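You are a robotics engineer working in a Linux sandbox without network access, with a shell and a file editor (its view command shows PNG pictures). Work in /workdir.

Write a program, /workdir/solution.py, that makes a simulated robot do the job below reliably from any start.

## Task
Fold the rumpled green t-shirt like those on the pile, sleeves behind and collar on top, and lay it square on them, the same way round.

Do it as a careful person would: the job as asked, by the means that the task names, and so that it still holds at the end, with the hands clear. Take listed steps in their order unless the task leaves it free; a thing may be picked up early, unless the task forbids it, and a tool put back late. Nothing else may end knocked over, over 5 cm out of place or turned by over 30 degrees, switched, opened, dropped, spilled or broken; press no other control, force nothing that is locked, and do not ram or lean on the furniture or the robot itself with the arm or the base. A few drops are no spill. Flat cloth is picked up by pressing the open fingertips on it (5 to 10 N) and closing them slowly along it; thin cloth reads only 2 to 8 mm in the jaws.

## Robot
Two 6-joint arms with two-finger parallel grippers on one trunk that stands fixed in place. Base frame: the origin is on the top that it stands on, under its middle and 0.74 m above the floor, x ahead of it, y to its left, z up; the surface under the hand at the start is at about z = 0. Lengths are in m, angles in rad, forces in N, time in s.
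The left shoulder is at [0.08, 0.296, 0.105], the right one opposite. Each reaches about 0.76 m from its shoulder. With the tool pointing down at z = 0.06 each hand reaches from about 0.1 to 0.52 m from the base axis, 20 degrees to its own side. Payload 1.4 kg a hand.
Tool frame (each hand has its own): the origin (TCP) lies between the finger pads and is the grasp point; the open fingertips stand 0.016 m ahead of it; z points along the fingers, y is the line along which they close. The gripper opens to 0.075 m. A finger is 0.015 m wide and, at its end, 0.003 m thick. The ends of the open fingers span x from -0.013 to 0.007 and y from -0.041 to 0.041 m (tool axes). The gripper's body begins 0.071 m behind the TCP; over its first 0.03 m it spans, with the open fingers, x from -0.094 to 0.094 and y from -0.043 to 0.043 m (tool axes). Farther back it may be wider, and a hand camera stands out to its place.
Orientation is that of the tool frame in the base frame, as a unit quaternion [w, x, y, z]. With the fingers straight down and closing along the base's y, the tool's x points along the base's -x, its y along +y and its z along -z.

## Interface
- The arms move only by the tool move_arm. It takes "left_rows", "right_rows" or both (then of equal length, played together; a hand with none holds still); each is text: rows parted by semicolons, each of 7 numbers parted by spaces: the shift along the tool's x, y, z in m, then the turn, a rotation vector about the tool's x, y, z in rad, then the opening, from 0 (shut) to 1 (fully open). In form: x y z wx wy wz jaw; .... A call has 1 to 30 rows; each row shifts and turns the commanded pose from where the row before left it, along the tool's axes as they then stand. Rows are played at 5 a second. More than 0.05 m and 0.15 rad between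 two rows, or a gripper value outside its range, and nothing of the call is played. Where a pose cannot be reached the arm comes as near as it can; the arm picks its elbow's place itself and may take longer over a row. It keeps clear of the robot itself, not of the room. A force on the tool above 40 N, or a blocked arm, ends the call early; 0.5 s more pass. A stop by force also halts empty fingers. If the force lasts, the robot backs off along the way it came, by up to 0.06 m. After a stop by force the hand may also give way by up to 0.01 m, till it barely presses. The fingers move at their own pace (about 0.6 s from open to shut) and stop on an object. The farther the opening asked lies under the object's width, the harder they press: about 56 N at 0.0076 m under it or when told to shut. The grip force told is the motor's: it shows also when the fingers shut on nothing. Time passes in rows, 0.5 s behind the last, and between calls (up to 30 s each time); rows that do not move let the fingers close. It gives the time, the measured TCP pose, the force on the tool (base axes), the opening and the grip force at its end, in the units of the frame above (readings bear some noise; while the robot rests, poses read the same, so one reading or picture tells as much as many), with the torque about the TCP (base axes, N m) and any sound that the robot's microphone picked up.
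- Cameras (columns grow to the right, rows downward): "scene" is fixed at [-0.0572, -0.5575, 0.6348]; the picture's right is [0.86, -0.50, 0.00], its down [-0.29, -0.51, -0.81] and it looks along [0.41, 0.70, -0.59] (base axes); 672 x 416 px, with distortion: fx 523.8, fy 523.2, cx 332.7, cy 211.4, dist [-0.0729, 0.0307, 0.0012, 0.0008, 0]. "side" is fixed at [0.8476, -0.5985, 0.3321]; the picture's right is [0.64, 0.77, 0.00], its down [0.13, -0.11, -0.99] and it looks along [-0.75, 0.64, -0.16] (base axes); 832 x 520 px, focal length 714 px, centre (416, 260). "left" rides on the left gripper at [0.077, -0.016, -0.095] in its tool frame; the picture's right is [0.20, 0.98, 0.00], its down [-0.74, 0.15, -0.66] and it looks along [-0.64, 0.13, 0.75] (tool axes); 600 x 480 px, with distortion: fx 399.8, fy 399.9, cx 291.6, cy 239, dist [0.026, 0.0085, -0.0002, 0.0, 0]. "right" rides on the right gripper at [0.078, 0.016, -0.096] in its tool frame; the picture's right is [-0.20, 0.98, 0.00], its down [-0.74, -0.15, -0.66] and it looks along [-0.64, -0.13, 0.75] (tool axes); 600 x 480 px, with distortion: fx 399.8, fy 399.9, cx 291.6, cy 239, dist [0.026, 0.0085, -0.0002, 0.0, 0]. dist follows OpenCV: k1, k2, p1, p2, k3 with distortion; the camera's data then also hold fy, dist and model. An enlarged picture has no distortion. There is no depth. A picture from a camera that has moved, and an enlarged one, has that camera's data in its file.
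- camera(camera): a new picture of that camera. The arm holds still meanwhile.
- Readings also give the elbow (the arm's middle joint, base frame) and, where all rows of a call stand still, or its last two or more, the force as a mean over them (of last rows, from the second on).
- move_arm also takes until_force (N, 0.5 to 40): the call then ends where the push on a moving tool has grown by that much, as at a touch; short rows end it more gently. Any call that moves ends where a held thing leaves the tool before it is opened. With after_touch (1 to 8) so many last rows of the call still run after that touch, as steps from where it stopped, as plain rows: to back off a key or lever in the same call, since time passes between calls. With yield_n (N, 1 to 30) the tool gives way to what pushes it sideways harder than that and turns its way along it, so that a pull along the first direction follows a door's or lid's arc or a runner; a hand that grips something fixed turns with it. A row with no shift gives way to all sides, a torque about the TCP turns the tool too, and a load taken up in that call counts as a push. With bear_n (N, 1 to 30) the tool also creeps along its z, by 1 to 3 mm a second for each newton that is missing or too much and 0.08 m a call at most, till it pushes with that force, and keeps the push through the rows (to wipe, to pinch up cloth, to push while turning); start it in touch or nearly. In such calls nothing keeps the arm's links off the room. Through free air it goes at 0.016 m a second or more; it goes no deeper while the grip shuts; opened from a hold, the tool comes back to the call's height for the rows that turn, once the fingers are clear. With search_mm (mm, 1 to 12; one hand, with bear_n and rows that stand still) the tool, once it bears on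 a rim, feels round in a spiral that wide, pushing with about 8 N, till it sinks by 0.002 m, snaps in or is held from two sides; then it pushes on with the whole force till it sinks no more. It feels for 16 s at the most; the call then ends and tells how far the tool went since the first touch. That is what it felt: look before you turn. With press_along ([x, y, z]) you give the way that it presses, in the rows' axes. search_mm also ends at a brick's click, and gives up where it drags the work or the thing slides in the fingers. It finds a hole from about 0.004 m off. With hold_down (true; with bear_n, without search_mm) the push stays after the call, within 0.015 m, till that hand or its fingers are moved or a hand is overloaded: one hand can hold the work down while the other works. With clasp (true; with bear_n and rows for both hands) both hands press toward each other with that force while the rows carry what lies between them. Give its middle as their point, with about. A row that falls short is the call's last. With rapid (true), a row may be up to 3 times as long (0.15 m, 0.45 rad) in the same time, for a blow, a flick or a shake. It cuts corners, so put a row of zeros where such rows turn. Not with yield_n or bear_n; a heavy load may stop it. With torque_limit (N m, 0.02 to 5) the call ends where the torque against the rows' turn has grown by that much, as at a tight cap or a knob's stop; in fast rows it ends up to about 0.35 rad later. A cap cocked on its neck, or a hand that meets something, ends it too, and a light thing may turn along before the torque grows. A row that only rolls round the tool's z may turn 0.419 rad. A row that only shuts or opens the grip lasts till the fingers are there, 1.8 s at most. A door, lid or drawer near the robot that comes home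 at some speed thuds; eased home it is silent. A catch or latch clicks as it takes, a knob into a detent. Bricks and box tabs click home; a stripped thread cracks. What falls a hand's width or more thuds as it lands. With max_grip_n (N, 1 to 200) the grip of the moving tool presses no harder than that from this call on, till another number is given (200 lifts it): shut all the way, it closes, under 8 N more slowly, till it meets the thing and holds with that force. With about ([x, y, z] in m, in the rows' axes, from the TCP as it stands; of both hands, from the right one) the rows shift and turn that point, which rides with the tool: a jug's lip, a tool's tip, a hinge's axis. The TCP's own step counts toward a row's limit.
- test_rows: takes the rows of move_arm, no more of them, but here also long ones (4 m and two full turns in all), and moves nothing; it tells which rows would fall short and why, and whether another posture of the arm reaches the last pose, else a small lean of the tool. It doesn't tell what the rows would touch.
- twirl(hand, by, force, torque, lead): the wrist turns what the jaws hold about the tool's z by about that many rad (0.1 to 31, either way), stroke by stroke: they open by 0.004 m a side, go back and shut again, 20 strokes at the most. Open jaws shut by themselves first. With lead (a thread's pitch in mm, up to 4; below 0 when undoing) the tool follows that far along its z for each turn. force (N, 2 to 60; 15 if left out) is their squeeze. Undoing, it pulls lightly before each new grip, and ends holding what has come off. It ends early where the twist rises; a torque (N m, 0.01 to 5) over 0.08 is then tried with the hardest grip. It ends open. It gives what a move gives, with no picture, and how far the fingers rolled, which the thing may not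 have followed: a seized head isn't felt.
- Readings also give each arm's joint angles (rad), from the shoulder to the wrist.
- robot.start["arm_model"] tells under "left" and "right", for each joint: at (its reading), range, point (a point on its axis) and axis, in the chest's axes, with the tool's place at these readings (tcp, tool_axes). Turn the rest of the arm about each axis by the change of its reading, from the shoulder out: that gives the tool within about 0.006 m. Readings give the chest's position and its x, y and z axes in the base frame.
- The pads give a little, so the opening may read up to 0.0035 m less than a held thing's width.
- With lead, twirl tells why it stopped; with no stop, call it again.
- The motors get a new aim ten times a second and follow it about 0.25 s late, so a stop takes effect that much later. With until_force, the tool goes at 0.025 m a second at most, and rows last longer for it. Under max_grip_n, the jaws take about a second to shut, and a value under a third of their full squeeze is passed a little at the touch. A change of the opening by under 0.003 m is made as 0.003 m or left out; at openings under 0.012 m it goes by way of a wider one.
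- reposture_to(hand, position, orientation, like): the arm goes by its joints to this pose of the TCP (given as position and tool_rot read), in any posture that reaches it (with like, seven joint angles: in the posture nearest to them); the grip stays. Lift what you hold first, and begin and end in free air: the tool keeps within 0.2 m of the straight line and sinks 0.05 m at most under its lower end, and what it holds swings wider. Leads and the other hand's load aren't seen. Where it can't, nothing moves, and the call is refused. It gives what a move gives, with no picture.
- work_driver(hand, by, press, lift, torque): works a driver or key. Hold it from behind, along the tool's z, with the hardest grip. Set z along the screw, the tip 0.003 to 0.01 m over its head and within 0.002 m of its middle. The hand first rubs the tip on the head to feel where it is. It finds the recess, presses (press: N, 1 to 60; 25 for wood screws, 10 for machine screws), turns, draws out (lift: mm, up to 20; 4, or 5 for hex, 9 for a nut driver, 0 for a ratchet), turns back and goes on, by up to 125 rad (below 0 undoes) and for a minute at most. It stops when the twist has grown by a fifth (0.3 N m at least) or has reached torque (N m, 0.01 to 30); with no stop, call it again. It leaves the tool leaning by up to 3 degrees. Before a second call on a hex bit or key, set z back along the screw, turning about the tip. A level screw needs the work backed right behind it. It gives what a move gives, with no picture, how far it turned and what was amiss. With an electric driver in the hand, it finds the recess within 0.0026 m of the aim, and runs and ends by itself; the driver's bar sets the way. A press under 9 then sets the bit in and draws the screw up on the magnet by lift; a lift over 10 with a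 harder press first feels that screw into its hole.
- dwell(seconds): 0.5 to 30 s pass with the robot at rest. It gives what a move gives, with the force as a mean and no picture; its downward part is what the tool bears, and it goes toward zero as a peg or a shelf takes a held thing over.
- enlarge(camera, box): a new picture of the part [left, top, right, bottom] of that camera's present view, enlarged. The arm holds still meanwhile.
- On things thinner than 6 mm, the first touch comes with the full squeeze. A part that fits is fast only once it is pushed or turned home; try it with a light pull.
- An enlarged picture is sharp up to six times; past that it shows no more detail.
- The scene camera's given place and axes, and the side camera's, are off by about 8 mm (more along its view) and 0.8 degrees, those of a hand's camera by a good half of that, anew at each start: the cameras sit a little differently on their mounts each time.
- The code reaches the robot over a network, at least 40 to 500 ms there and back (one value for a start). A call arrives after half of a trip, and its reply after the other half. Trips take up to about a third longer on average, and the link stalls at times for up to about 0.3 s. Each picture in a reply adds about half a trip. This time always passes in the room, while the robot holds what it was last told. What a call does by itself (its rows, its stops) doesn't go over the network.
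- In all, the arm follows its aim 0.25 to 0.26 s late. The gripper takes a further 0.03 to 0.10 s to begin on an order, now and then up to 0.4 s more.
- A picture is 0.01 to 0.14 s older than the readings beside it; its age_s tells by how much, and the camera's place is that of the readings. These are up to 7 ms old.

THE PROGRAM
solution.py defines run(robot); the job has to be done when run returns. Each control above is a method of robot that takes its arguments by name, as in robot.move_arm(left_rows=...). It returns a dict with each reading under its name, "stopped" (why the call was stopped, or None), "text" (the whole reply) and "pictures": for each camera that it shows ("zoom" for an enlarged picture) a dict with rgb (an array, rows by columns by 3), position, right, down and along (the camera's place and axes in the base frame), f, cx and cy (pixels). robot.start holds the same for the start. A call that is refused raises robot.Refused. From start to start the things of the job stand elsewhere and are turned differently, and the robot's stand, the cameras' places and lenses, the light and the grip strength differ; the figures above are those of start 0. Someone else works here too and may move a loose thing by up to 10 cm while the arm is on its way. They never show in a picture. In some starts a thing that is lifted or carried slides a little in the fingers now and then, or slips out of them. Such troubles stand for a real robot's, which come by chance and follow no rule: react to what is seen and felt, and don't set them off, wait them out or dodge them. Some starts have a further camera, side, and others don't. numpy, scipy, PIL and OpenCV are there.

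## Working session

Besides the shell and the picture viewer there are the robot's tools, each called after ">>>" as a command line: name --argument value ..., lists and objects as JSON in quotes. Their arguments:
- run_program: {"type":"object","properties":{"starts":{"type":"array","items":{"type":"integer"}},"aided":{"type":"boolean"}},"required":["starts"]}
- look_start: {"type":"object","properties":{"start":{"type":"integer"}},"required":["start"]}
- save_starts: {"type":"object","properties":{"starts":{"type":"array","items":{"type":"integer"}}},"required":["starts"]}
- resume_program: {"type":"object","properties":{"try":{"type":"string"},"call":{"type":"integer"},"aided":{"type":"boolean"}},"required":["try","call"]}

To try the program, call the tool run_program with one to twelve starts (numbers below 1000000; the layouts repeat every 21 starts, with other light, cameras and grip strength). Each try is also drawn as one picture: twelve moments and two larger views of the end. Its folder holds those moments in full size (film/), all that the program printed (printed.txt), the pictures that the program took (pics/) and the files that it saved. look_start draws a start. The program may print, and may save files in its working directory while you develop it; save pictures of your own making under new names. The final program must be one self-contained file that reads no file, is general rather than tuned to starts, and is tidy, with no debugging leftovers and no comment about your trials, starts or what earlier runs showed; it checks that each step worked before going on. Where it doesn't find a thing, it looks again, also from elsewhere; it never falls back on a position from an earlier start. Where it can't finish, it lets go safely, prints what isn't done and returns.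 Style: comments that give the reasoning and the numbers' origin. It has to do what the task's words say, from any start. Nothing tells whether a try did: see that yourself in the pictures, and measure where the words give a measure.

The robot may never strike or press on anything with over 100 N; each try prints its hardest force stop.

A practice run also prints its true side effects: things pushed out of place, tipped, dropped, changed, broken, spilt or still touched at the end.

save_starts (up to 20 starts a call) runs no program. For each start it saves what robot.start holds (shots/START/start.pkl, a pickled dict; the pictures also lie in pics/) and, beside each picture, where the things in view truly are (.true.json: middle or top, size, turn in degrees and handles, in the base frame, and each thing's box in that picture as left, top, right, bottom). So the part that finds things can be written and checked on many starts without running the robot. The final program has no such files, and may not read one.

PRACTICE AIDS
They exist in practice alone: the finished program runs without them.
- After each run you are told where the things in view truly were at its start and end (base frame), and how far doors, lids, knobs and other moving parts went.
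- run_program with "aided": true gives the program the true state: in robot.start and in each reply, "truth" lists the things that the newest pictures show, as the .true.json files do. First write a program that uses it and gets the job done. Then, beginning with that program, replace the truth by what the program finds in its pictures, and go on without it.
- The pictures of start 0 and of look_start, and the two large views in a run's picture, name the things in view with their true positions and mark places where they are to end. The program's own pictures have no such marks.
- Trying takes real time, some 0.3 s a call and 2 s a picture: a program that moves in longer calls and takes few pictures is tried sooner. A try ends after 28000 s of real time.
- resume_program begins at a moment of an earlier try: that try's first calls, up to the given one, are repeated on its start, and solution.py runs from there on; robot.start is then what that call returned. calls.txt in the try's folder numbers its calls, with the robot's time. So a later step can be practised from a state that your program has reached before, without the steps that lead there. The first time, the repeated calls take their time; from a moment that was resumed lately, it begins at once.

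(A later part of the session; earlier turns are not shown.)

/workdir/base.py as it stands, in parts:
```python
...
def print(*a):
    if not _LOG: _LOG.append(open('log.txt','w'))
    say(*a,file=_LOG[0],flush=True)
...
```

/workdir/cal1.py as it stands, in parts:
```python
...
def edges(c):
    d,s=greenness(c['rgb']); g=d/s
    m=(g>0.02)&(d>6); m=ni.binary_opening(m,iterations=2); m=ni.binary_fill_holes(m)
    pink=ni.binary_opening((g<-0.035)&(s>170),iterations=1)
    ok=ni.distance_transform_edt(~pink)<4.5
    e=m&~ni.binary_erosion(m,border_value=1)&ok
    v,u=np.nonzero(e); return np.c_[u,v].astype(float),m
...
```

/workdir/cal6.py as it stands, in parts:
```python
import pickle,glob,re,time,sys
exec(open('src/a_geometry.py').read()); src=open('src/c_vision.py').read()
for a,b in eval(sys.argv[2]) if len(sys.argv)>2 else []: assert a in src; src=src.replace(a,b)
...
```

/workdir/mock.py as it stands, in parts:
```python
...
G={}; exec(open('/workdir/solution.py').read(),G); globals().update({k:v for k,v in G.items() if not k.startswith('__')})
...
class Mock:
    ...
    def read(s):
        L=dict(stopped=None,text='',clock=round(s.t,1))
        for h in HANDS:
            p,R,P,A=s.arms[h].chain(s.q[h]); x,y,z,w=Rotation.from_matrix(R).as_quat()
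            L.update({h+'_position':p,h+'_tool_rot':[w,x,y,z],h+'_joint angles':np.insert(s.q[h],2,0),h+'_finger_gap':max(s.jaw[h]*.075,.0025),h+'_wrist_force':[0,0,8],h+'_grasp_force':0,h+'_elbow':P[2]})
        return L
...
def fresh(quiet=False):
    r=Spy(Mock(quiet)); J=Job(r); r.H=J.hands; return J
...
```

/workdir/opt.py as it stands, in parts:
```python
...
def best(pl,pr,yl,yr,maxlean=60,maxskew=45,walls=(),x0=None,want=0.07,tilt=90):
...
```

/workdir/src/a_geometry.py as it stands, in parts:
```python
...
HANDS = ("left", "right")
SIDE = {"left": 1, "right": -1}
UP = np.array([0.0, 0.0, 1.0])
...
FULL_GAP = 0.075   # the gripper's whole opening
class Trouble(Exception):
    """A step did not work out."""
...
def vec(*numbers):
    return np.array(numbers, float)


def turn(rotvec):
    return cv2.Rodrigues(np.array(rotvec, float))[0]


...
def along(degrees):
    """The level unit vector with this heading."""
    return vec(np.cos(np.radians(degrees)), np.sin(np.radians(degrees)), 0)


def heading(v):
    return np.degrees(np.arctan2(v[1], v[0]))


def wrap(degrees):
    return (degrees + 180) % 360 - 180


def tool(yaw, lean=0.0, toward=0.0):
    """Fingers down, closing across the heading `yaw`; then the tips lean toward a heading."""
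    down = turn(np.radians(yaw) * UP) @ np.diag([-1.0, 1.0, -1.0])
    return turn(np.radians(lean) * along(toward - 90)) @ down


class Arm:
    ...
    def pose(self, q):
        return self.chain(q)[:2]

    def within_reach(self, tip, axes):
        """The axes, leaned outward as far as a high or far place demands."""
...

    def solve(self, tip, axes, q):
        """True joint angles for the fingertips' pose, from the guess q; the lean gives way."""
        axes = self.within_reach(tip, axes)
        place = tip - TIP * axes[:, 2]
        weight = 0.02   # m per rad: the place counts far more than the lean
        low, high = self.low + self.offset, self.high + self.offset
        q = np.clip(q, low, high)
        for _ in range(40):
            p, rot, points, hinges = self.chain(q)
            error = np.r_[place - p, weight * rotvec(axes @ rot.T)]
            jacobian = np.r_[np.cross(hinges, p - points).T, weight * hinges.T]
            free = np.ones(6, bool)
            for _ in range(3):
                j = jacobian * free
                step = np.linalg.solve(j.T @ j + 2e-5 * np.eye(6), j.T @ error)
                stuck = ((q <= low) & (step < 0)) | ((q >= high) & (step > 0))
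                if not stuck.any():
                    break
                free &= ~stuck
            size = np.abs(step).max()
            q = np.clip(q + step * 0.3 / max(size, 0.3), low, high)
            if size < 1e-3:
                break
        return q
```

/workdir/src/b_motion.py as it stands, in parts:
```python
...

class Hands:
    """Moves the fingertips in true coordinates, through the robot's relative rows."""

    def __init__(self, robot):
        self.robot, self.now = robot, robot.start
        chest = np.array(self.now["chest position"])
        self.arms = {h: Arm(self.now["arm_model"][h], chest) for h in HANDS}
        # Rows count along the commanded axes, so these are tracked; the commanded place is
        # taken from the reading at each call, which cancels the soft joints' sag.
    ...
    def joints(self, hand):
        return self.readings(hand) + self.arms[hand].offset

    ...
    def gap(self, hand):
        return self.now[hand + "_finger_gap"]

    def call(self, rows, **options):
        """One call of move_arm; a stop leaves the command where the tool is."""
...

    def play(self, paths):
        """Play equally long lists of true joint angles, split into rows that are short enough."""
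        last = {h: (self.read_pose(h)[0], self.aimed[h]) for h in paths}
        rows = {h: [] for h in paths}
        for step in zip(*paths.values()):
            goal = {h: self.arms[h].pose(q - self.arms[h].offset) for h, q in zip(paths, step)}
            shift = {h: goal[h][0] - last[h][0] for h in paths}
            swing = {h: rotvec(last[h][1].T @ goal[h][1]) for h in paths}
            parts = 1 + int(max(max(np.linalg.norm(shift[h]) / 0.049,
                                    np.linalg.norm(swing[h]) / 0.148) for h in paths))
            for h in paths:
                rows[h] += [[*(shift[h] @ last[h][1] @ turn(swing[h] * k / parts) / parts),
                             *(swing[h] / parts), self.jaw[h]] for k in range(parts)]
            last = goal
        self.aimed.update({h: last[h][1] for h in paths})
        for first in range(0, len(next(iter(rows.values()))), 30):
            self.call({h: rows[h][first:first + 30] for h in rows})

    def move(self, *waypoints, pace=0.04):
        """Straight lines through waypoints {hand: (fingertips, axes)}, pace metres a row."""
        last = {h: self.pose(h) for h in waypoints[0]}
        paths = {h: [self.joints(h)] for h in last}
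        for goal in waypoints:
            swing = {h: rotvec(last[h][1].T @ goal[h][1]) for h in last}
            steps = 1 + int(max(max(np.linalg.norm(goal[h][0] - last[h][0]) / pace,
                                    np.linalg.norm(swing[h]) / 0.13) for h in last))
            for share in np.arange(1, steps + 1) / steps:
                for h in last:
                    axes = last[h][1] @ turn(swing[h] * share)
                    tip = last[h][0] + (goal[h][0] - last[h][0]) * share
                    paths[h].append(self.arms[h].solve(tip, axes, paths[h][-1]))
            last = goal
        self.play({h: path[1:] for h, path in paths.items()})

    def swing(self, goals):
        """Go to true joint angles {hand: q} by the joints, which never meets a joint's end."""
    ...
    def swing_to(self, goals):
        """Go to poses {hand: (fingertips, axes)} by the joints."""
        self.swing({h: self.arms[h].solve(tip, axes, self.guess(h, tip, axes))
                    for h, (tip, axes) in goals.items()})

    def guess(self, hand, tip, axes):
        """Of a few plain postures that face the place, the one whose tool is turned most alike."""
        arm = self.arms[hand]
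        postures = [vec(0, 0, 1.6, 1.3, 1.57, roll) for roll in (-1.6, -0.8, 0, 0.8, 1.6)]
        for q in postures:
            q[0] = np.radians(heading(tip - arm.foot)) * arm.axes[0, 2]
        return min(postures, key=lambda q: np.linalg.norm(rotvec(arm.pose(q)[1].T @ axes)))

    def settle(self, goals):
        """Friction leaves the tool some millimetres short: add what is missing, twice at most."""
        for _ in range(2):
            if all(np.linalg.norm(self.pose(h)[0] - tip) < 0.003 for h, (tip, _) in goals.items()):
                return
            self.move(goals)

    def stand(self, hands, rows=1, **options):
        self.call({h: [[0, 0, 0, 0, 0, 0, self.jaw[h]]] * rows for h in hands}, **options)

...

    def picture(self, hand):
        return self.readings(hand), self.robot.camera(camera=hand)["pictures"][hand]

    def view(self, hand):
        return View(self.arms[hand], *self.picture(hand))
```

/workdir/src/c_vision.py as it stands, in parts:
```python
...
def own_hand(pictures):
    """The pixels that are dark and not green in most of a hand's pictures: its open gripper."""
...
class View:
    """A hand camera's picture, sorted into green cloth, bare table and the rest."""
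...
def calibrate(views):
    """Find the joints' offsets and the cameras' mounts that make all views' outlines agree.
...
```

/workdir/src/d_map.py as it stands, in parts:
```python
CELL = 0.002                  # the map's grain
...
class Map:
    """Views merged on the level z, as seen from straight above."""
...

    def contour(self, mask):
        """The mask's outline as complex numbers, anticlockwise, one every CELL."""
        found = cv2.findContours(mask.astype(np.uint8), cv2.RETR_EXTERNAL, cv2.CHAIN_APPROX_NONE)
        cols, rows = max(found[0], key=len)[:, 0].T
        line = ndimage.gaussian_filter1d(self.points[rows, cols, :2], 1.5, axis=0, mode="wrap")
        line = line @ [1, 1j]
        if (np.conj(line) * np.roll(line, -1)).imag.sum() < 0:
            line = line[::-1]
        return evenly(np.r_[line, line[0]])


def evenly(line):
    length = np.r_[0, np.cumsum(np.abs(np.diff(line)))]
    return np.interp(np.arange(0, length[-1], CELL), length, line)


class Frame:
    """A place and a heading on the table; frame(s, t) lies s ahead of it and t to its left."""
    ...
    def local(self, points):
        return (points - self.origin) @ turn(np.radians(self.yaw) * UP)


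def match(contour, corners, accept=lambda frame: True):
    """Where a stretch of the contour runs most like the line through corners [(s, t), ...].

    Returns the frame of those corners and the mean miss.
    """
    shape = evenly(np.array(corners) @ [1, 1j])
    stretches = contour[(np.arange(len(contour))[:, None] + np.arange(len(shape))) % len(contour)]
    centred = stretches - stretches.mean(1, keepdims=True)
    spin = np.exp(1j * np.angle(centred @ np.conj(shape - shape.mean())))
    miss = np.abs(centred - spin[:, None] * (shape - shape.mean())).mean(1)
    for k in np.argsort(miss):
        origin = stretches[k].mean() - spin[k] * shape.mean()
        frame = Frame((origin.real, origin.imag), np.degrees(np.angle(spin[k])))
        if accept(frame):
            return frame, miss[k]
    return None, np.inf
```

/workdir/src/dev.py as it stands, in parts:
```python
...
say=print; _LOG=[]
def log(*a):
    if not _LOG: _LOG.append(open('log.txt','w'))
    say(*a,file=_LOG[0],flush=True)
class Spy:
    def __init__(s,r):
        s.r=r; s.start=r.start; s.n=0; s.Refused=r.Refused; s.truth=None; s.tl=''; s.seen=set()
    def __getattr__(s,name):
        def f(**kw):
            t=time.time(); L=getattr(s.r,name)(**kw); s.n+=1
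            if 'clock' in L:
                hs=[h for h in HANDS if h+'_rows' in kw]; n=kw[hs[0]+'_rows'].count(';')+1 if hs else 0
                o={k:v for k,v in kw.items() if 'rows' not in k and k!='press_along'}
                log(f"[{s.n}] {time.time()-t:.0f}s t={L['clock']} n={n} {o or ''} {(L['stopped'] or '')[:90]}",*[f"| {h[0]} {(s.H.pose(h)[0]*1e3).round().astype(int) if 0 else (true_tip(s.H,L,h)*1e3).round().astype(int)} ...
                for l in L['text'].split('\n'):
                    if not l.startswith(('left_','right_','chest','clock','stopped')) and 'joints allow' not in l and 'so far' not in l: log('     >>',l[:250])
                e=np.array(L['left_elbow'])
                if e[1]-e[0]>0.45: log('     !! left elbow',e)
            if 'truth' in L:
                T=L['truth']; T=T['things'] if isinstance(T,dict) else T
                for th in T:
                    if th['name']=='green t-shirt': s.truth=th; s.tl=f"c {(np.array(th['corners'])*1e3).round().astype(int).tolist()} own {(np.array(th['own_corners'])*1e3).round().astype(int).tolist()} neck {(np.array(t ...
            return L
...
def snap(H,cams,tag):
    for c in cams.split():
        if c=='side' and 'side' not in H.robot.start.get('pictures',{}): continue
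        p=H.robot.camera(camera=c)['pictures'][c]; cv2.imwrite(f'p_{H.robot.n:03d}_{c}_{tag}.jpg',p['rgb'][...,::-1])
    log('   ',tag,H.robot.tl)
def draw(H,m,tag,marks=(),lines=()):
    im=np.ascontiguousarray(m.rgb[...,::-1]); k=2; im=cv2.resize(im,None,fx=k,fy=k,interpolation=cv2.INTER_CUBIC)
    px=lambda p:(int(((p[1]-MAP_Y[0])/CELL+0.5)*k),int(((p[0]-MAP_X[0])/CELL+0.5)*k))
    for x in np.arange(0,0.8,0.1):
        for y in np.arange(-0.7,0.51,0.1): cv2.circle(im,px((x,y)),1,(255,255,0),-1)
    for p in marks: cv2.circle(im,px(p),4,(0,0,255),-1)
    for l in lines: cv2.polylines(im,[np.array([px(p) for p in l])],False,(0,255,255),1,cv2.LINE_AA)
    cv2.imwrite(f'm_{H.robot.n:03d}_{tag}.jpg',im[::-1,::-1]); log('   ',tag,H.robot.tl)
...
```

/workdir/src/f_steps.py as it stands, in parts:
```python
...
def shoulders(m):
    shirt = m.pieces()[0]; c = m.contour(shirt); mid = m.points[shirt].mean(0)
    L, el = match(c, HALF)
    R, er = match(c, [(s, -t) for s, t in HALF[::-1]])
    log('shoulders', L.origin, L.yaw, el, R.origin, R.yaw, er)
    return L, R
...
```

```bash
cd /workdir && mkdir -p keep/old && mv src/x*.py src/g_down.py src/f_steps.py src/h_pile.py src/e_job.py keep/old/ && python - <<'E'
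import re
p='src/a_geometry.py'; s=open(p).read()
s=s.replace('''    def solve(self, tip, axes, q):''','''    def reaches(self, tip, axes):
        return np.allclose(self.within_reach(tip, axes), axes)

    def level(self, tip, yaw, lean):
        """A pose with both fingertips equally high: it leans only about their closing line."""
        outward = np.sign(along(yaw) @ (tip - self.foot))
        for more in range(50):
            axes = tool(yaw, lean + outward * more, yaw)
            if self.reaches(tip, axes):
                break
        return tip, axes

    def solve(self, tip, axes, q):''')
open(p,'w').write(s)
p='src/b_motion.py'; s=open(p).read()
s=s.replace('''    def play(self, paths):
        """Play equally long lists of true joint angles, split into rows that are short enough."""''','''    def play(self, paths, **options):
        """Play equally long lists of true joint angles, in rows of under 0.05 m and 0.15 rad."""''')
s=s.replace("self.call({h: rows[h][first:first + 30] for h in rows})","self.call({h: rows[h][first:first + 30] for h in rows}, **options)")
s=s.replace("def move(self, *waypoints, pace=0.04):","def move(self, *waypoints, pace=0.04, **options):")
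s=s.replace("self.play({h: path[1:] for h, path in paths.items()})","self.play({h: path[1:] for h, path in paths.items()}, **options)")
a=s.index("    def stand(self"); b=s.index("    def picture(self")
s=s[:a]+'''    def rise(self, hands, by):
        self.move(raised({h: self.pose(h) for h in hands}, by))

    def stand(self, hands, rows=1, **options):
        self.call({h: [[0, 0, 0, 0, 0, 0, self.jaw[h]]] * rows for h in hands}, **options)

    def set_jaws(self, hands, gap):
        """The jaws go to this gap in the next move."""
        self.jaw.update({h: gap / FULL_GAP for h in hands})

    def bearing(self, hand, force):
        """The options of move_arm that keep the hand pressing straight down."""
        return {"bear_n": force, "press_along": [float(x) for x in -UP @ self.aimed[hand]]}

    def press(self, hand, z, force):
        """Creep down from just above the level z until the fingertips bear on what lies there."""
        for _ in range(9):
            before = self.pose(hand)[0][2]
            self.stand([hand], 4, **self.bearing(hand, force))
            if before - 0.002 < self.pose(hand)[0][2] < z + 0.02:
                return
        raise Trouble("the fingers did not come to rest where they should")

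'''+s[b:]
s=s.replace('''class Hands:''','''def raised(poses, by):
    return {h: (tip + by * UP, axes) for h, (tip, axes) in poses.items()}


class Hands:''')
open(p,'w').write(s)
E
cat > src/e_shapes.py <<'E'


# ---------------------------------------------------------------- the shirt and its pile

# The things' own measures. On the shirt, s runs toward the collar and t to the left of that.
HALF_WIDTH = 0.16                                          # of the shirt's body
PILE_LENGTH, PILE_WIDTH, PILE_TOP = 0.229, 0.189, 0.042
# The outline from a collar peak along the shoulder and round the sleeve to the armpit.
SHOULDER = [(0, 0), (-0.009, 0.007), (-0.040, 0.0975), (-0.097, 0.203), (-0.186, 0.154),
            (-0.175, 0.118)]


def reach_at(outline, t):
    """How far ahead an outline [(s, t), ...] reaches on the line t."""
    return outline[np.abs(outline[:, 1] - t) < 0.004, 0].max(initial=0)


def find_shoulders(scene):
    """Where to take a rumpled shirt: 0.02 m inside each shoulder line, 0.13 m from the middle."""
    outline = scene.outline(scene.largest())
    left, left_miss = match(outline, SHOULDER)
    right, right_miss = match(outline, [(s, -t) for s, t in SHOULDER[::-1]])
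    points = {"left": left(-0.059, 0.08), "right": right(-0.059, -0.08)}
    span = np.linalg.norm(points["left"] - points["right"])
    log("shoulders", left_miss, right_miss, span, heading(points["left"] - points["right"]) - 90) #DEV
    if max(left_miss, right_miss) > 0.006 or not 0.18 < span < 0.3:
        raise Trouble("the shirt's shoulders cannot be made out")
    return points


def find_end(scene, expected, sides):
    """The middle of the shirt's straight lower end, facing the collar, near the expected frame.

    Returns that frame, the outline in it, and the mean miss along the end and so much of the sides.
    """
    outline = scene.outline(scene.largest())
    corners = [(sides, HALF_WIDTH), (0, HALF_WIDTH), (0, -HALF_WIDTH), (sides, -HALF_WIDTH)]
    frame, miss = match(outline, corners, lambda found: found.near(expected, 0.15, 30))
    if miss > 0.012:
        raise Trouble("the shirt does not lie as it was laid")
    # The corners may be rounded; the end's middle part gives the direction best.
    s, t, _ = frame.local(outline).T
    end = (s < 0.03) & (np.abs(t) < HALF_WIDTH - 0.03)
    slope, ahead = np.polyfit(t[end], s[end], 1)
    frame = Frame(frame(ahead), frame.yaw - np.degrees(slope))
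    return frame, frame.local(outline), miss


def find_rectangle(outline, near_yaw=None):
    """The frame and size of a roughly rectangular outline, by the middle parts of its sides."""
    centre, size, angle = cv2.minAreaRect(outline[:, :2].astype(np.float32))
    frame = Frame(centre, angle + 90 * (size[1] > size[0]) if near_yaw is None else near_yaw)
    for _ in range(4):
        reaches, slopes = [], []
        for side in range(4):
            out, across, _ = Frame(frame.origin, frame.yaw + 90 * side).local(outline).T
            middle = (out > 0) & (np.abs(across) < 0.6 * np.abs(across).max())
            slope, reach = np.polyfit(across[middle], out[middle], 1)
            reaches.append(reach)
            slopes.append(slope)
        ahead, left, behind, right = reaches
        frame = Frame(frame((ahead - behind) / 2, (left - right) / 2),
                      wrap(frame.yaw - np.degrees(np.arctan(np.mean(slopes)))))
    return frame, ahead + behind, left + right


def print_of(scene, piece):
    """The points of the white print on a piece of cloth: nearly twice as red as the green."""
    inner = ndimage.binary_erosion(piece, iterations=4)
    red = scene.rgb[..., 0].astype(float)
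    return scene.points[inner & (red > 1.8 * np.median(red[inner]))]
E
python - <<'E'
p='/workdir/src/d_map.py'; s=open(p).read()
a=s.index("    def contour(self"); b=s.index("def evenly")
s=s[:a]+'''    def largest(self):
        pieces = self.pieces()
        if not pieces:
            raise Trouble("no cloth is in sight")
        return pieces[0]

    def outline(self, mask):
        """The points of the mask's outline, anticlockwise, one every CELL."""
        found = cv2.findContours(mask.astype(np.uint8), cv2.RETR_EXTERNAL, cv2.CHAIN_APPROX_NONE)
        cols, rows = max(found[0], key=len)[:, 0].T
        line = ndimage.gaussian_filter1d(self.points[rows, cols, :2], 1.5, axis=0, mode="wrap")
        line = line @ [1, 1j]
        if (np.conj(line) * np.roll(line, -1)).imag.sum() < 0:
            line = line[::-1]
        line = evenly(np.r_[line, line[0]])
        return np.c_[line.real, line.imag, np.zeros(len(line))]

    def differs(self, newer, point):
        """Whether a newer map shows the cloth's edge elsewhere within 0.09 m of the point."""
        # Folds that stand up seem to shift between views, and most of all over the table.
        gone = newer.table & ndimage.binary_erosion(self.cloth, iterations=8)
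        come = newer.cloth & ndimage.binary_erosion(self.table, iterations=18)
        near = np.linalg.norm(self.points - point, axis=-1) < 0.09
        log("differs", (gone & near).sum(), (come & near).sum(), ((newer.table | newer.cloth) & near).sum()) #DEV
        return ((gone | come) & near).sum() * CELL ** 2 > 0.0008


'''+s[b:]
s=s.replace('''

def match(contour, corners, accept=lambda frame: True):
    """Where a stretch of the contour runs most like the line through corners [(s, t), ...].
''','''
    def near(self, other, metres, degrees):
        return (np.linalg.norm(self.origin - other.origin) < metres
                and abs(wrap(self.yaw - other.yaw)) < degrees)


def match(outline, corners, accept=lambda frame: True):
    """Where a stretch of the outline runs most like the line through corners [(s, t), ...].
''')
s=s.replace('''    stretches = contour[(np.arange(len(contour))[:, None] + np.arange(len(shape))) % len(contour)]''','''    line = outline @ [1, 1j, 0]
    stretches = line[(np.arange(len(line))[:, None] + np.arange(len(shape))) % len(line)]''')
s=s.replace('''def evenly(line):
''','''def evenly(line):
    """A line of complex numbers, sampled once every CELL."""
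''')
open(p,'w').write(s)
E
cat > src/f_job.py <<'E'


# ---------------------------------------------------------------- the job

# Postures, as joint angles; they serve both arms, whose joints are mirrored.
PARK = vec(-0.3, -0.6, 1.6, 1.4, 1.4, 0.6)     # drawn back, out of the other hand's way and view
NEAR = vec(0.1, -0.8, 1.75, 1.44, 0.8, 1.9)    # these two show the arm's half of the table
FAR = vec(0.35, -0.1, 1.15, 1.44, 0.95, 1.9)
# A joint's offset shows only if the joint turns between views, so these differ in all joints.
SURVEY_POSTURES = [NEAR, vec(0.22, -0.4, 1.42, 1.44, 0.85, 1.95),
                   vec(0.8, -0.4, 1.76, 1.45, 1.2, 0.6), vec(1.2, 0.1, 1.25, 1.44, 2.3, -1.95)]
# These are like the poses that pinch: the left hand's fingertips, yaw and lean.
SURVEY_POSES = [((0.3, 0.17, 0.135), -90, 0), ((0.22, 0.05, 0.135), -10, 0),
                ((0.33, 0.1, 0.09), -100, 10)]

# Where the work is laid: in the strip that both hands reach, lengthwise, the collar to the left.
FLAT = Frame((0.275, -0.175), 78)     # the spread shirt's hem
HALVED = Frame((0.335, -0.035), 78)   # the halved shirt's fold
BENCH = Frame((0.40, -0.225), 78)     # the pile's middle while the shirt is laid on it

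HALF_FOLD = 0.208
HALF_PATH = [(0.10, 0.15, 15), (0.25, 0.22, 55), (0.20, 0.19, 50), (0.11, 0.135, 40), (0.008, 0.016, 28)]
SIDE_FOLD = 0.099
SIDE_OPENING = 0.055
SIDE_PATH = [(0.055, 0.35, 52), (0.05, 0.325, 50), (-0.094, 0.19, 35), (-0.02, 0.16, 30), (0.04, 0.08, 35), (0.085, 0.022, 42)]
LEAST_HELD = 0.0012   # one pinched layer reads 0.0014 m in the jaws


def overhead(arm, point):
    """The posture that holds the camera 0.4 m above a point, with a free view straight down."""
    # With these wrist angles the camera stands 0.128 m aside of the arm's plane and 0.34 m out,
    # and the 0.264 m upper arm tilts to carry it nearer or farther.
    out = (point - arm.foot)[:2]
    aside = np.arcsin(min(0.128 / np.linalg.norm(out), 0.8))
    tilt = np.arcsin(np.clip((np.linalg.norm(out) * np.cos(aside) - 0.34) / 0.264, -0.7, 0.6))
    return vec(np.radians(heading(out)) * arm.axes[0, 2] - aside, tilt, 1.31 - tilt, 1.45, 1.15, 1.95)


def tilted(axes, degrees, toward):
    return turn(np.radians(degrees) * along(toward - 90)) @ axes


class Job:
    def __init__(self, robot):
        self.hands = Hands(robot)
        self.arms = self.hands.arms

    # ------------------------------------------------------------ looking

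    def survey(self):
        """Look at the table from many postures, and calibrate the arms on the cloth's outline."""
        hands = self.hands
        for _ in range(3):
            shots = {h: [] for h in HANDS}
            hands.swing({h: PARK for h in HANDS})
            for h in HANDS:
                for posture in SURVEY_POSTURES:
                    hands.swing({h: posture})
                    shots[h].append(hands.picture(h))
                for (x, y, z), yaw, lean in SURVEY_POSES:
                    yaw *= SIDE[h]
                    hands.swing_to({h: (vec(x, SIDE[h] * y, z), tool(yaw, lean, yaw))})
                    shots[h].append(hands.picture(h))
                hands.swing({h: PARK})
                self.arms[h].in_picture = own_hand([picture for _, picture in shots[h]])
            views = [View(self.arms[h], *shot) for h in HANDS for shot in shots[h]]
            confirmed = calibrate(views)
            log("confirmed", confirmed.round(2)) #DEV
            # The views disagree if something was moved meanwhile.
            if np.percentile(confirmed, 15) > 0.45:
                return Map(views)
        raise Trouble("the cameras' views do not agree")

    def look(self):
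        hands, views = self.hands, []
        hands.set_jaws(HANDS, FULL_GAP)
        for h, other in (HANDS[::-1], HANDS):
            for posture in (NEAR, FAR):
                hands.swing({h: posture, other: PARK})
                views.append(hands.view(h))
        return Map(views)

    def look_down(self, point, z):
        """The map from straight above the piece of cloth nearest to the point, and that piece."""
        hands = self.hands
        hands.set_jaws(HANDS, FULL_GAP)
        for _ in range(3):
            hands.swing({"right": overhead(self.arms["right"], point), "left": PARK})
            scene = Map([hands.view("right")], z)
            piece = min(scene.pieces() or [scene.largest()],
                        key=lambda piece: np.linalg.norm(scene.points[piece].mean(0) - point))
            point, before = scene.points[piece].mean(0), point
            if np.linalg.norm((point - before)[:2]) < 0.025:
                break
        return scene, piece

    def find_pile(self, guess):
        """The bare pile's frame, facing its collar."""
        scene, piece = self.look_down(guess, PILE_TOP - 0.004)   # its edges are rounded
        frame, length, width = find_rectangle(scene.outline(piece))
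        printed = print_of(scene, piece)
        log("pile", frame.origin.round(3), round(frame.yaw), round(length, 3), round(width, 3), len(printed)); draw(self.hands, scene, 'pile', [], [box(frame, length, width)]) #DEV
        if max(abs(length - PILE_LENGTH), abs(width - PILE_WIDTH)) > 0.035 or len(printed) < 30:
            raise Trouble("the pile cannot be made out")
        # The print lies on the half away from the collar.
        return Frame(frame.origin, wrap(frame.yaw + 180 * (frame.local(printed)[:, 0].mean() > 0)))

    def find_stack(self, guess):
        """The frame and the outline of the pile with the shirt on it."""
        scene, piece = self.look_down(guess.origin, PILE_TOP + 0.008)
        outline = scene.outline(piece)
        frame, length, width = find_rectangle(outline, guess.yaw)
        say("stack", frame.origin.round(3), round(frame.yaw), round(length, 3), round(width, 3)); draw(self.hands, scene, 'stack', [], [box(guess)]) #DEV
        return frame, outline

    # ------------------------------------------------------------ handling cloth

    def pinch(self, scene, grips, opening):
        """Pick up the cloth at grips {hand: (point, axes)}, where the map shows it."""
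        hands = self.hands
        hands.swing_to(raised(grips, 0.10))
        if any(scene.differs(Map([hands.view(h)]), grips[h][0]) for h in HANDS):
            raise Trouble("the shirt has been moved")
        empty = dict(grips)
        for force in (8, 10, 10):
            hands.set_jaws(empty, opening)
            above = raised(empty, 0.018)
            hands.move(above)
            hands.settle(above)
            for h, (point, axes) in empty.items():
                hands.press(h, point[2], force)
                drift = (hands.pose(h)[0] - point) * [1, 1, 0]
                if np.linalg.norm(drift) > 0.007:   # the soft joints stray alike a second time
                    hands.rise([h], 0.03)
                    hands.move({h: (above[h][0] - drift, axes)})
                    hands.press(h, point[2], force)
            log('   pinch miss', {h: ((hands.pose(h)[0] - grips[h][0]) * 1e3).round() for h in empty}) #DEV
            # Under a set force the jaws shut slowly, which gathers the cloth, and hold evenly.
            hands.set_jaws(empty, 0)
            hands.stand(empty, max_grip_n=25)
            # Pressing has left the command below the table; this takes it back before the lift.
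            hands.rise(empty, 0.035)
            say('gaps', *[hands.gap(h) for h in HANDS]) #DEV
            empty = {h: grips[h] for h in empty if hands.gap(h) < LEAST_HELD}
            if not empty:
                return
        raise Trouble("the fingers did not get hold of the cloth")

    def carry(self, *waypoints, pace):
        self.hands.move(*waypoints, pace=pace)
        if min(self.hands.gap(h) for h in HANDS) < LEAST_HELD:
            raise Trouble("the cloth slipped out of the fingers")

    def release(self, then):
        """Open a little, draw the fingers out along their length, and go on to the poses `then`."""
        hands = self.hands
        hands.set_jaws(HANDS, 0.022)
        hands.stand(HANDS)
        poses = {h: hands.pose(h) for h in HANDS}
        hands.move({h: (tip - 0.04 * axes[:, 2], axes) for h, (tip, axes) in poses.items()},
                   then, pace=0.025)

    def spread(self, scene, shoulders):
        """Hang the shirt by its shoulders, so that it falls smooth, and lay it out, hem first."""
        facing = heading(shoulders["left"] - shoulders["right"]) - 90
        # The hands are turned 45 degrees to each other's side, which keeps their bodies apart.
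        yaws = {h: np.clip(facing - SIDE[h] * 45, -90, 5 if h == "left" else 120) for h in HANDS}
        grip_yaws = dict(yaws)
        for h in HANDS:
            out = shoulders[h] - self.arms[h].foot
            if np.linalg.norm(out) > 0.5:
                grip_yaws[h] = heading(out)
        grips = {h: self.arms[h].level(shoulders[h], grip_yaws[h], 15) for h in HANDS}
        self.pinch(scene, grips, 0.03)

        def held(middle, z, yaw):
            poses = {}
            for h in HANDS:
                tip = Frame(middle, yaw)(0, SIDE[h] * 0.131, z)
                own = np.clip(grip_yaws[h] + yaw - facing, -90, 5 if h == "left" else 120)
                poses[h] = tip, tool(own, 15, heading(tip - self.arms[h].foot))
            return poses

        middle = (shoulders["left"] + shoulders["right"] + vec(0.66, 0, 0)) / 4
        spin = FLAT.yaw - facing
        self.carry(raised(grips, 0.08), held(middle, 0.28, facing),
                   held((0.35, -0.03), 0.46, facing + 0.15 * spin), pace=0.045)
        self.carry(held((0.32, -0.13), 0.45, facing + 0.66 * spin), held(FLAT.origin, 0.44, FLAT.yaw),
                   held(FLAT.origin, 0.40, FLAT.yaw), pace=0.03)
        self.carry(*[held(FLAT(0.38 * share), 0.40 - 0.385 * share, FLAT.yaw)
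                     for share in (0.25, 0.5, 0.75, 1)], pace=0.035)
        self.release(held(FLAT(0.36), 0.12, FLAT.yaw))

    def halve(self, scene, hem, fold):
        """Lift the shirt across its middle and lay it so that the hem half trails underneath."""
        t = 0.132
        grips = {"left": self.arms["left"].level(hem(fold, t), hem.yaw - 96, 22),
                 "right": self.arms["right"].level(hem(fold, -t), hem.yaw - 76, 8)}
        self.pinch(scene, grips, 0.03)

        def held(s, z, tilt):
            across = HALVED.yaw - 90
            return {h: (HALVED(s, SIDE[h] * (t + 0.003), z),
                        tilted(tool(across, lean, across), tilt, HALVED.yaw))
                    for h, lean in (("left", 14), ("right", -1))}

        self.carry(*[held(*point) for point in HALF_PATH[:2]], pace=0.03)
        snap(self.hands, 'scene', 'hang') #DEV
        self.carry(*[held(*point) for point in HALF_PATH[2:]], pace=0.022)
        self.release(held(0.02, 0.12, 10))

    def fold_sides(self, scene, fold, length, pile):
        """Lift the halved shirt along one side's fold line and lay it on the pile in a Z."""
        at = {"left": 0.184, "right": 0.022}
        yaw = {"left": -180, "right": 14}
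        grips = {h: self.arms[h].level(fold(at[h], SIDE_FOLD, 0.003), fold.yaw + yaw[h], lean)
                 for h, lean in (("left", 11), ("right", 23))}
        self.pinch(scene, grips, SIDE_OPENING)

        def held(frame, t, z, tilt):
            return {h: (frame(at[h] - length / 2 + SIDE[h] * 0.002, t, PILE_TOP + z),
                        tilted(tool(frame.yaw + yaw[h], 16, frame.yaw + yaw[h]), tilt, frame.yaw - 90))
                    for h in HANDS}

        middle = Frame(fold(length / 2), fold.yaw)
        self.carry(held(middle, 0.04, 0.12, 20), held(middle, 0, 0.345, 50),
                   held(pile, *SIDE_PATH[0]), pace=0.03)
        snap(self.hands, 'scene side', 'over') #DEV
        self.carry(*[held(pile, *point) for point in SIDE_PATH[1:-3]], pace=0.02)
        snap(self.hands, 'scene', 'rev') #DEV
        self.carry(*[held(pile, *point) for point in SIDE_PATH[-3:]], pace=0.018)
        self.release(held(pile, 0.09, 0.15, 22))

    # ------------------------------------------------------------ moving the pile

    def slide(self, pile, goal):
        """Slide the bare pile, with the right hand's open fingertips pressing on its middle."""
        hands, foot = self.hands, self.arms["right"].foot
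        spin = 1.15 * wrap(goal.yaw - pile.yaw)   # the pile turns a little less than the hand
        yaw = (heading(pile.origin - foot) + heading(goal.origin - foot) - spin) / 2
        nearest = min(np.linalg.norm(pile.origin - foot), np.linalg.norm(goal.origin - foot))
        axes = tool(yaw, np.interp(nearest, [0.27, 0.36], [0, 18]), yaw)
        top = {"right": (pile(0, 0, PILE_TOP), axes)}
        hands.swing_to(raised(top, 0.09))
        hands.move(raised(top, 0.02))
        hands.settle(raised(top, 0.02))
        hands.press("right", PILE_TOP, 8)
        tip = hands.pose("right")[0]
        way = goal.origin - pile.origin
        way *= 1 + 0.015 / max(np.linalg.norm(way), 0.05)   # the dragging arm trails by this much
        hands.move(*[{"right": (tip + share * way, turn(np.radians(share * spin) * UP) @ axes)}
                     for share in (0.25, 0.5, 0.75, 1)], pace=0.016, **hands.bearing("right", 8))
        hands.rise(["right"], 0.09)

    def push(self, stack, goal):
        """Push the loaded pile toward the goal, the open fingertips low against one of its edges."""
        hands, arm = self.hands, self.arms["right"]
        spin = wrap(goal.yaw - stack.yaw)
        way = Frame(stack.origin, stack.yaw + spin / 2).local(goal.origin)
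        plans = []
        for facing, depth, breadth in ((-90, PILE_WIDTH, PILE_LENGTH), (180, PILE_LENGTH, PILE_WIDTH),
                                       (0, PILE_LENGTH, PILE_WIDTH), (90, PILE_WIDTH, PILE_LENGTH)):
            askew = wrap(heading(way) - facing)
            slant = np.clip(askew, -PUSH_SLANT, PUSH_SLANT)
            length = np.linalg.norm(way) * np.cos(np.radians(askew - slant)) / np.sinc(spin / 360)
            bend = np.radians(spin) / max(length, 0.01)
            aside = -depth / 2 * np.tan(np.radians(slant)) - PUSH_GYR * bend
            aside = np.clip(aside, 0.06 - breadth / 2, breadth / 2 - 0.06)
            frame, poses = Frame(stack.origin, stack.yaw + facing), []
            for _ in range(7):
                poses.append(arm.level(frame(-depth / 2 - 0.01, aside, PUSH_Z), frame.yaw, 30))
                frame = Frame(frame.origin + length / 6 * along(frame.yaw + spin / 12 + slant),
                              frame.yaw + spin / 6)
            leans = [np.degrees(np.arcsin(np.hypot(*axes[:2, 2]))) * np.sign(axes[:, 2] @ along(heading(-axes[:, 0]))) for _, axes in poses]
            room = min(np.linalg.norm(tip - arm.foot) for tip, _ in poses)
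            log('plan', facing, round(length, 3), round(slant), round(aside, 3), np.round(leans), round(room, 3)) #DEV
            if min(leans) > PUSH_LEAN and room > 0.2:
                plans.append((length, facing, poses))
        length, facing, poses = max(plans, key=lambda plan: plan[0], default=(0, 0, []))
        say('push', facing, round(length, 3), round(spin)) #DEV
        if length < 0.004:
            return False
        tip, axes = poses[0]
        ready = {"right": (tip - 0.025 * along(stack.yaw + facing), axes)}
        hands.swing_to(raised(ready, 0.13))
        hands.move(ready)
        hands.settle(ready)
        hands.move(*[{"right": pose} for pose in poses], pace=0.014)
        hands.settle({"right": poses[-1]})
        snap(hands, 'scene side', 'push') #DEV
        tip, axes = hands.pose("right")
        clear = {"right": (tip - 0.025 * along(stack.yaw + spin + facing) + 0.01 * UP, axes)}
        hands.move(clear, raised(clear, 0.12))
        return True
PUSH_SLANT, PUSH_GYR, PUSH_Z, PUSH_LEAN = 28, 0.014, 0.013, 0
E
python - <<'E'
p='/workdir/src/dev.py'; s=open(p).read()
s=s.replace("""open {th['lies_open']} top {th['top_z']}\"""","""open {th['lies_open']} top {th['top_z']} mid {(np.array(th['centre'])*1e3).round().astype(int).tolist()}\"
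                ps=[t for t in T if t['name'].startswith('folded')]
                if ps: t=max(ps,key=lambda t:t['centre'][2]); s.pl=f" pile {[round(t['centre'][0]*1e3),round(t['centre'][1]*1e3),t['yaw']]}" if t['centre'][2]>0.02 else s.pl""")
s=s.replace("s.tl=''; s.seen=set()","s.tl=''; s.pl=''")
s=s.replace("log('   ',tag,H.robot.tl)","log('   ',tag,H.robot.tl+H.robot.pl)")
s+='''
def box(F,l=0.229,w=0.189): return [F(a*l/2,b*w/2) for a,b in ((1,1),(1,-1),(-1,-1),(-1,1),(1,1))]
'''
open(p,'w').write(s)
E
cat > mk.sh <<'E'
#!/bin/bash
cd /workdir; cat src/a_geometry.py src/b_motion.py src/c_vision.py src/d_map.py src/dev.py src/e_shapes.py src/f_job.py "$@" > solution.py; python -m py_compile solution.py
E
./mk.sh; cat > t24.py <<'E'
exec(open('/workdir/mock.py').read())
G['draw']=lambda *a:None
class Sc:
    def differs(s,*a): return False
G['Map']=lambda *a:None
J=fresh(); H=J.hands; H.swing({h:PARK for h in HANDS}); H.view=lambda h:None
def W(t): r=J.hands.robot.r; print(t,{k:(round(v,3),n) for k,(v,n) in r.worst.items() if k in('arms','self','w45','w0','s45','mast','table')}); r.worst={}
for a,c in ((10,(0.37,0.05)),(-10,(0.36,0.0)),(30,(0.33,0.1)),(78,FLAT(0.385)[:2])):
    F=Frame(c,a); J.look(); J.spread(Sc(),{h:F(0,SIDE[h]*.13) for h in HANDS}); W(f'spread {a}')
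J.look(); J.halve(Sc(),Frame((0.277,-0.167),78),.208); W('halve')
for P in (BENCH,Frame(BENCH.origin+[.015,0,0],70),Frame(BENCH.origin-[.012,0,0],84)):
    H.swing({"right": overhead(H.arms["right"], P.origin), "left": PARK}); J.fold_sides(Sc(),HALVED,0.22,P); W('sides')
for c,a in (((.506,-.296),46),((.541,-.331),46),((.298,-.417),1),((.198,-.517),1)):
    F=Frame(c,a); H.swing({"right": overhead(H.arms["right"], F.origin), "left": PARK}); J.slide(F,BENCH); W(f'slide {c}')
    H.swing({"right": overhead(H.arms["right"], BENCH.origin)}); J.push(BENCH,F); W('push')
E
python t24.py; grep plan /tmp/mock/log.txt
```

```text
1 {'l': [243, 302, 309], 'r': [243, -301, 309]} ['w45 -0.045 lw2']
gaps 0.0025 0.0025
15 {'l': [144, -133, 406], 'r': [390, -206, 408]} ['mast -0.006 lcam']
16 {'l': [222, 226, 30], 'r': [475, 162, 27]} ['mast -0.009 lcam', 'self -0.005 l']
17 {'l': [222, 226, 30], 'r': [475, 162, 27]} ['self -0.005 l']
18 {'l': [218, 206, 135], 'r': [470, 141, 131]} ['self -0.011 l']
spread 10 {'arms': (np.float64(0.055), 'w2/w2'), 'w45': (np.float64(-0.045), 'lw2'), 's45': (np.float64(0.045), 'lelbow'), 'w0': (np.float64(0.079), 'rbody'), 'table': (np.float64(0.033), 'rfinger'), 'mast': (np.float64(-0.009), 'lcam'), 'self': (np.float64(-0.011), 'l')}
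gaps 0.0025 0.0025
32 {'l': [144, -133, 406], 'r': [390, -206, 409]} ['mast -0.006 lcam']
33 {'l': [222, 226, 30], 'r': [475, 162, 27]} ['mast -0.009 lcam', 'self -0.005 l']
34 {'l': [222, 226, 30], 'r': [475, 162, 27]} ['self -0.005 l']
35 {'l': [218, 206, 135], 'r': [470, 141, 131]} ['self -0.011 l']
spread -10 {'arms': (np.float64(0.055), 'w2/w2'), 'w45': (np.float64(0.093), 'rfinger'), 's45': (np.float64(0.045), 'lelbow'), 'w0': (np.float64(0.079), 'rbody'), 'table': (np.float64(0.033), 'rfinger'), 'mast': (np.float64(-0.009), 'lcam'), 'self': (np.float64(-0.011), 'l')}
41 {'l': [261, 214, 33], 'r': [394, -17, 33]} ['self -0.002 l']
42 {'l': [261, 214, 19]} ['self -0.005 l']
43 {'l': [261, 214, 19]} ['self -0.005 l']
44 {'r': [394, -17, 19]} ['self -0.005 l']
45 {'r': [394, -17, 19]} ['self -0.005 l']
46 {'l': [261, 214, 19], 'r': [394, -17, 19]} ['self -0.005 l']
47 {'l': [261, 214, 55], 'r': [394, -16, 55]} ['self 0.006 l']
gaps 0.0025 0.0025
49 {'l': [144, -133, 406], 'r': [390, -206, 408]} ['mast -0.006 lcam']
50 {'l': [222, 226, 31], 'r': [475, 162, 27]} ['mast -0.009 lcam', 'self -0.005 l']
51 {'l': [222, 226, 31], 'r': [475, 162, 27]} ['self -0.005 l']
52 {'l': [218, 206, 135], 'r': [470, 141, 131]} ['self -0.011 l']
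spread 30 {'arms': (np.float64(0.055), 'w2/w2'), 'w45': (np.float64(0.093), 'rfinger'), 's45': (np.float64(0.045), 'lelbow'), 'w0': (np.float64(0.079), 'rbody'), 'table': (np.float64(0.033), 'rfinger'), 'mast': (np.float64(-0.009), 'lcam'), 'self': (np.float64(-0.011), 'l')}
58 {'l': [224, 228, 33], 'r': [475, 166, 30]} ['self -0.001 l']
59 {'l': [224, 228, 19]} ['self 0.002 l']
60 {'l': [224, 228, 19]} ['self 0.002 l']
61 {'r': [475, 166, 16]} ['table 0.006 rbody', 'self 0.002 l']
62 {'r': [475, 166, 16]} ['table 0.006 rbody', 'self 0.002 l']
63 {'l': [224, 228, 19], 'r': [475, 166, 16]} ['table 0.006 rbody', 'self 0.002 l']
64 {'l': [224, 228, 55], 'r': [475, 166, 51]} ['self -0.001 l']
gaps 0.0025 0.0025
65 {'l': [215, 11, 465], 'r': [464, -65, 463]} ['self 0.016 l']
66 {'l': [144, -133, 406], 'r': [390, -206, 408]} ['mast -0.006 lcam']
67 {'l': [222, 226, 30], 'r': [475, 161, 27]} ['mast -0.009 lcam', 'self -0.005 l']
68 {'l': [222, 226, 30], 'r': [475, 161, 27]} ['self -0.005 l']
69 {'l': [218, 206, 135], 'r': [470, 141, 131]} ['self -0.011 l']
spread 78 {'arms': (np.float64(0.086), 'body/body'), 'w45': (np.float64(0.068), 'rbody'), 's45': (np.float64(0.045), 'lelbow'), 'w0': (np.float64(0.059), 'rbody'), 'table': (np.float64(0.006), 'rbody'), 'mast': (np.float64(-0.009), 'lcam'), 'self': (np.float64(-0.011), 'l')}
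gaps 0.0025 0.0025
82 {'l': [248, 227, 228], 'r': [515, 167, 225]} ['w0 0.008 rbody']
83 {'l': [199, -5, 30], 'r': [467, -63, 30]} ['w0 0.008 rw2', 'mast 0.017 lcam']
84 {'l': [199, -5, 30], 'r': [467, -63, 30]} ['mast 0.018 lcam']
85 {'l': [203, 11, 135], 'r': [467, -49, 135]} ['mast 0.004 lcam']
halve {'arms': (np.float64(0.047), 'body/cam'), 'w45': (np.float64(0.064), 'rbody'), 's45': (np.float64(0.045), 'lelbow'), 'w0': (np.float64(0.008), 'rbody'), 'table': (np.float64(0.031), 'lfinger'), 'mast': (np.float64(0.004), 'lcam'), 'self': (np.float64(0.033), 'l')}
gaps 0.0025 0.0025
sides {'arms': (np.float64(0.033), 'body/body'), 'w45': (np.float64(0.071), 'lcam'), 's45': (np.float64(0.111), 'lelbow'), 'w0': (np.float64(0.049), 'rw2'), 'table': (np.float64(0.031), 'rfinger'), 'mast': (np.float64(0.053), 'lcam'), 'self': (np.float64(0.047), 'r')}
gaps 0.0025 0.0025
sides {'arms': (np.float64(0.033), 'body/body'), 'w45': (np.float64(0.071), 'lcam'), 's45': (np.float64(0.111), 'lelbow'), 'w0': (np.float64(0.056), 'lbody'), 'table': (np.float64(0.031), 'rfinger'), 'mast': (np.float64(0.115), 'rw1'), 'self': (np.float64(0.054), 'l')}
gaps 0.0025 0.0025
sides {'arms': (np.float64(0.033), 'body/body'), 'w45': (np.float64(0.071), 'lcam'), 's45': (np.float64(0.111), 'lelbow'), 'w0': (np.float64(0.116), 'lbody'), 'table': (np.float64(0.031), 'rfinger'), 'mast': (np.float64(0.081), 'lfore'), 'self': (np.float64(0.04), 'r')}
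slide (0.506, -0.296) {'arms': (np.float64(0.075), 'body/body'), 'w45': (np.float64(0.081), 'lbody'), 's45': (np.float64(0.113), 'lelbow'), 'w0': (np.float64(0.016), 'rw2'), 'table': (np.float64(0.033), 'rfinger'), 'mast': (np.float64(0.132), 'lfore'), 'self': (np.float64(0.064), 'r')}
push -90 0.129 -32
push {'arms': (np.float64(0.271), 'body/cam'), 'w45': (np.float64(0.111), 'lbody'), 's45': (np.float64(0.115), 'lelbow'), 'w0': (np.float64(0.077), 'rw2'), 'table': (np.float64(0.037), 'rfinger'), 'mast': (np.float64(0.097), 'rcam'), 'self': (np.float64(0.099), 'r')}
141 {'r': [535, -330, 147]} ['w0 0.001 rbody']
142 {'r': [537, -330, 77]} ['w0 -0.019 rw2']
143 {'r': [537, -330, 19]} ['w0 -0.019 rw2']
144 {'r': [537, -330, 19]} ['w0 -0.019 rw2']
145 {'r': [384, -217, 19]} ['w0 -0.006 rw2']
slide (0.541, -0.331) {'arms': (np.float64(0.319), 'body/cam'), 'w45': (np.float64(0.111), 'lbody'), 's45': (np.float64(0.115), 'lelbow'), 'w0': (np.float64(-0.019), 'rw2'), 'table': (np.float64(0.033), 'rfinger'), 'mast': (np.float64(0.189), 'lelbow'), 'self': (np.float64(0.106), 'r')}
push -90 0.179 -32
push {'arms': (np.float64(0.271), 'body/cam'), 'w45': (np.float64(0.111), 'lbody'), 's45': (np.float64(0.115), 'lelbow'), 'w0': (np.float64(0.043), 'rw2'), 'table': (np.float64(0.037), 'rfinger'), 'mast': (np.float64(0.097), 'rcam'), 'self': (np.float64(0.099), 'r')}
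slide (0.298, -0.417) {'arms': (np.float64(0.37), 'body/cam'), 'w45': (np.float64(0.111), 'lbody'), 's45': (np.float64(0.115), 'lelbow'), 'w0': (np.float64(0.063), 'rw2'), 'table': (np.float64(0.035), 'rfinger'), 'mast': (np.float64(0.149), 'relbow'), 'self': (np.float64(0.078), 'r')}
push -90 0.181 -77
162 {'r': [486, -276, 27]} ['w0 0.009 rw2']
163 {'r': [481, -252, 157]} ['w0 0.011 rw2']
push {'arms': (np.float64(0.271), 'body/cam'), 'w45': (np.float64(0.111), 'lbody'), 's45': (np.float64(0.115), 'lelbow'), 'w0': (np.float64(0.009), 'rw2'), 'table': (np.float64(0.037), 'rfinger'), 'mast': (np.float64(0.097), 'rcam'), 'self': (np.float64(0.077), 'r')}
slide (0.198, -0.517) {'arms': (np.float64(0.347), 'cam/elbow'), 'w45': (np.float64(0.111), 'lbody'), 's45': (np.float64(0.115), 'lelbow'), 'w0': (np.float64(0.066), 'rw2'), 'table': (np.float64(0.035), 'rfinger'), 'mast': (np.float64(0.133), 'relbow'), 'self': (np.float64(0.046), 'r')}
push 180 0.383 -77
push {'arms': (np.float64(0.298), 'body/cam'), 'w45': (np.float64(0.111), 'lbody'), 's45': (np.float64(0.115), 'lelbow'), 'w0': (np.float64(0.03), 'rw2'), 'table': (np.float64(0.043), 'rfinger'), 'mast': (np.float64(0.189), 'lelbow'), 'self': (np.float64(0.077), 'r')}
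plan -90 0.129 -6 0.055 [30. 30. 30. 30. 30. 30. 30.] 0.291
plan 180 0.072 28 0.034 [-2. -4. -5. -6. -6. -6. -6.] 0.443
plan 0 0.049 -28 0.034 [30. 30. 30. 30. 30. 30. 30.] 0.268
plan 90 -0.107 28 0.055 [  1.  -1.  -4.  -6.  -9. -12. -14.] 0.431
plan -90 0.179 -9 0.055 [30. 30. 30. 30. 30. 30. 30.] 0.291
plan 180 0.107 28 0.012 [ 4.  3.  1.  0.  0. -1. -1.] 0.425
plan 0 0.058 -28 0.034 [30. 30. 30. 30. 30. 30. 30.] 0.273
plan 90 -0.143 28 0.055 [  1.  -3.  -7. -11. -15. -19. -19.] 0.431
plan -90 0.181 -28 0.055 [30. 30. 30. 30. 30. 30. 30.] 0.291
plan 180 0.235 23 0.033 [-2. -3. -3. -1.  2.  5.  8.] 0.392
plan 0 -0.149 -28 0.034 [30. 30. 30. 30. 30. 30. 30.] 0.108
plan 90 0.022 28 0.055 [ 1.  6. 10. 17. 28. 30. 30.] 0.269
plan -90 0.265 -28 0.055 [30. 30. 30. 30. 30. 30. 30.] 0.291
plan 180 0.383 16 0.017 [ 3.  5.  8. 10. 12. 15. 18.] 0.351
plan 0 -0.277 -28 0.034 [30. 30. 30. 30. 30. 79. 30.] 0.017
plan 90 0.081 28 0.055 [ 1.  7. 13. 22. 30. 30. 30.] 0.219
```

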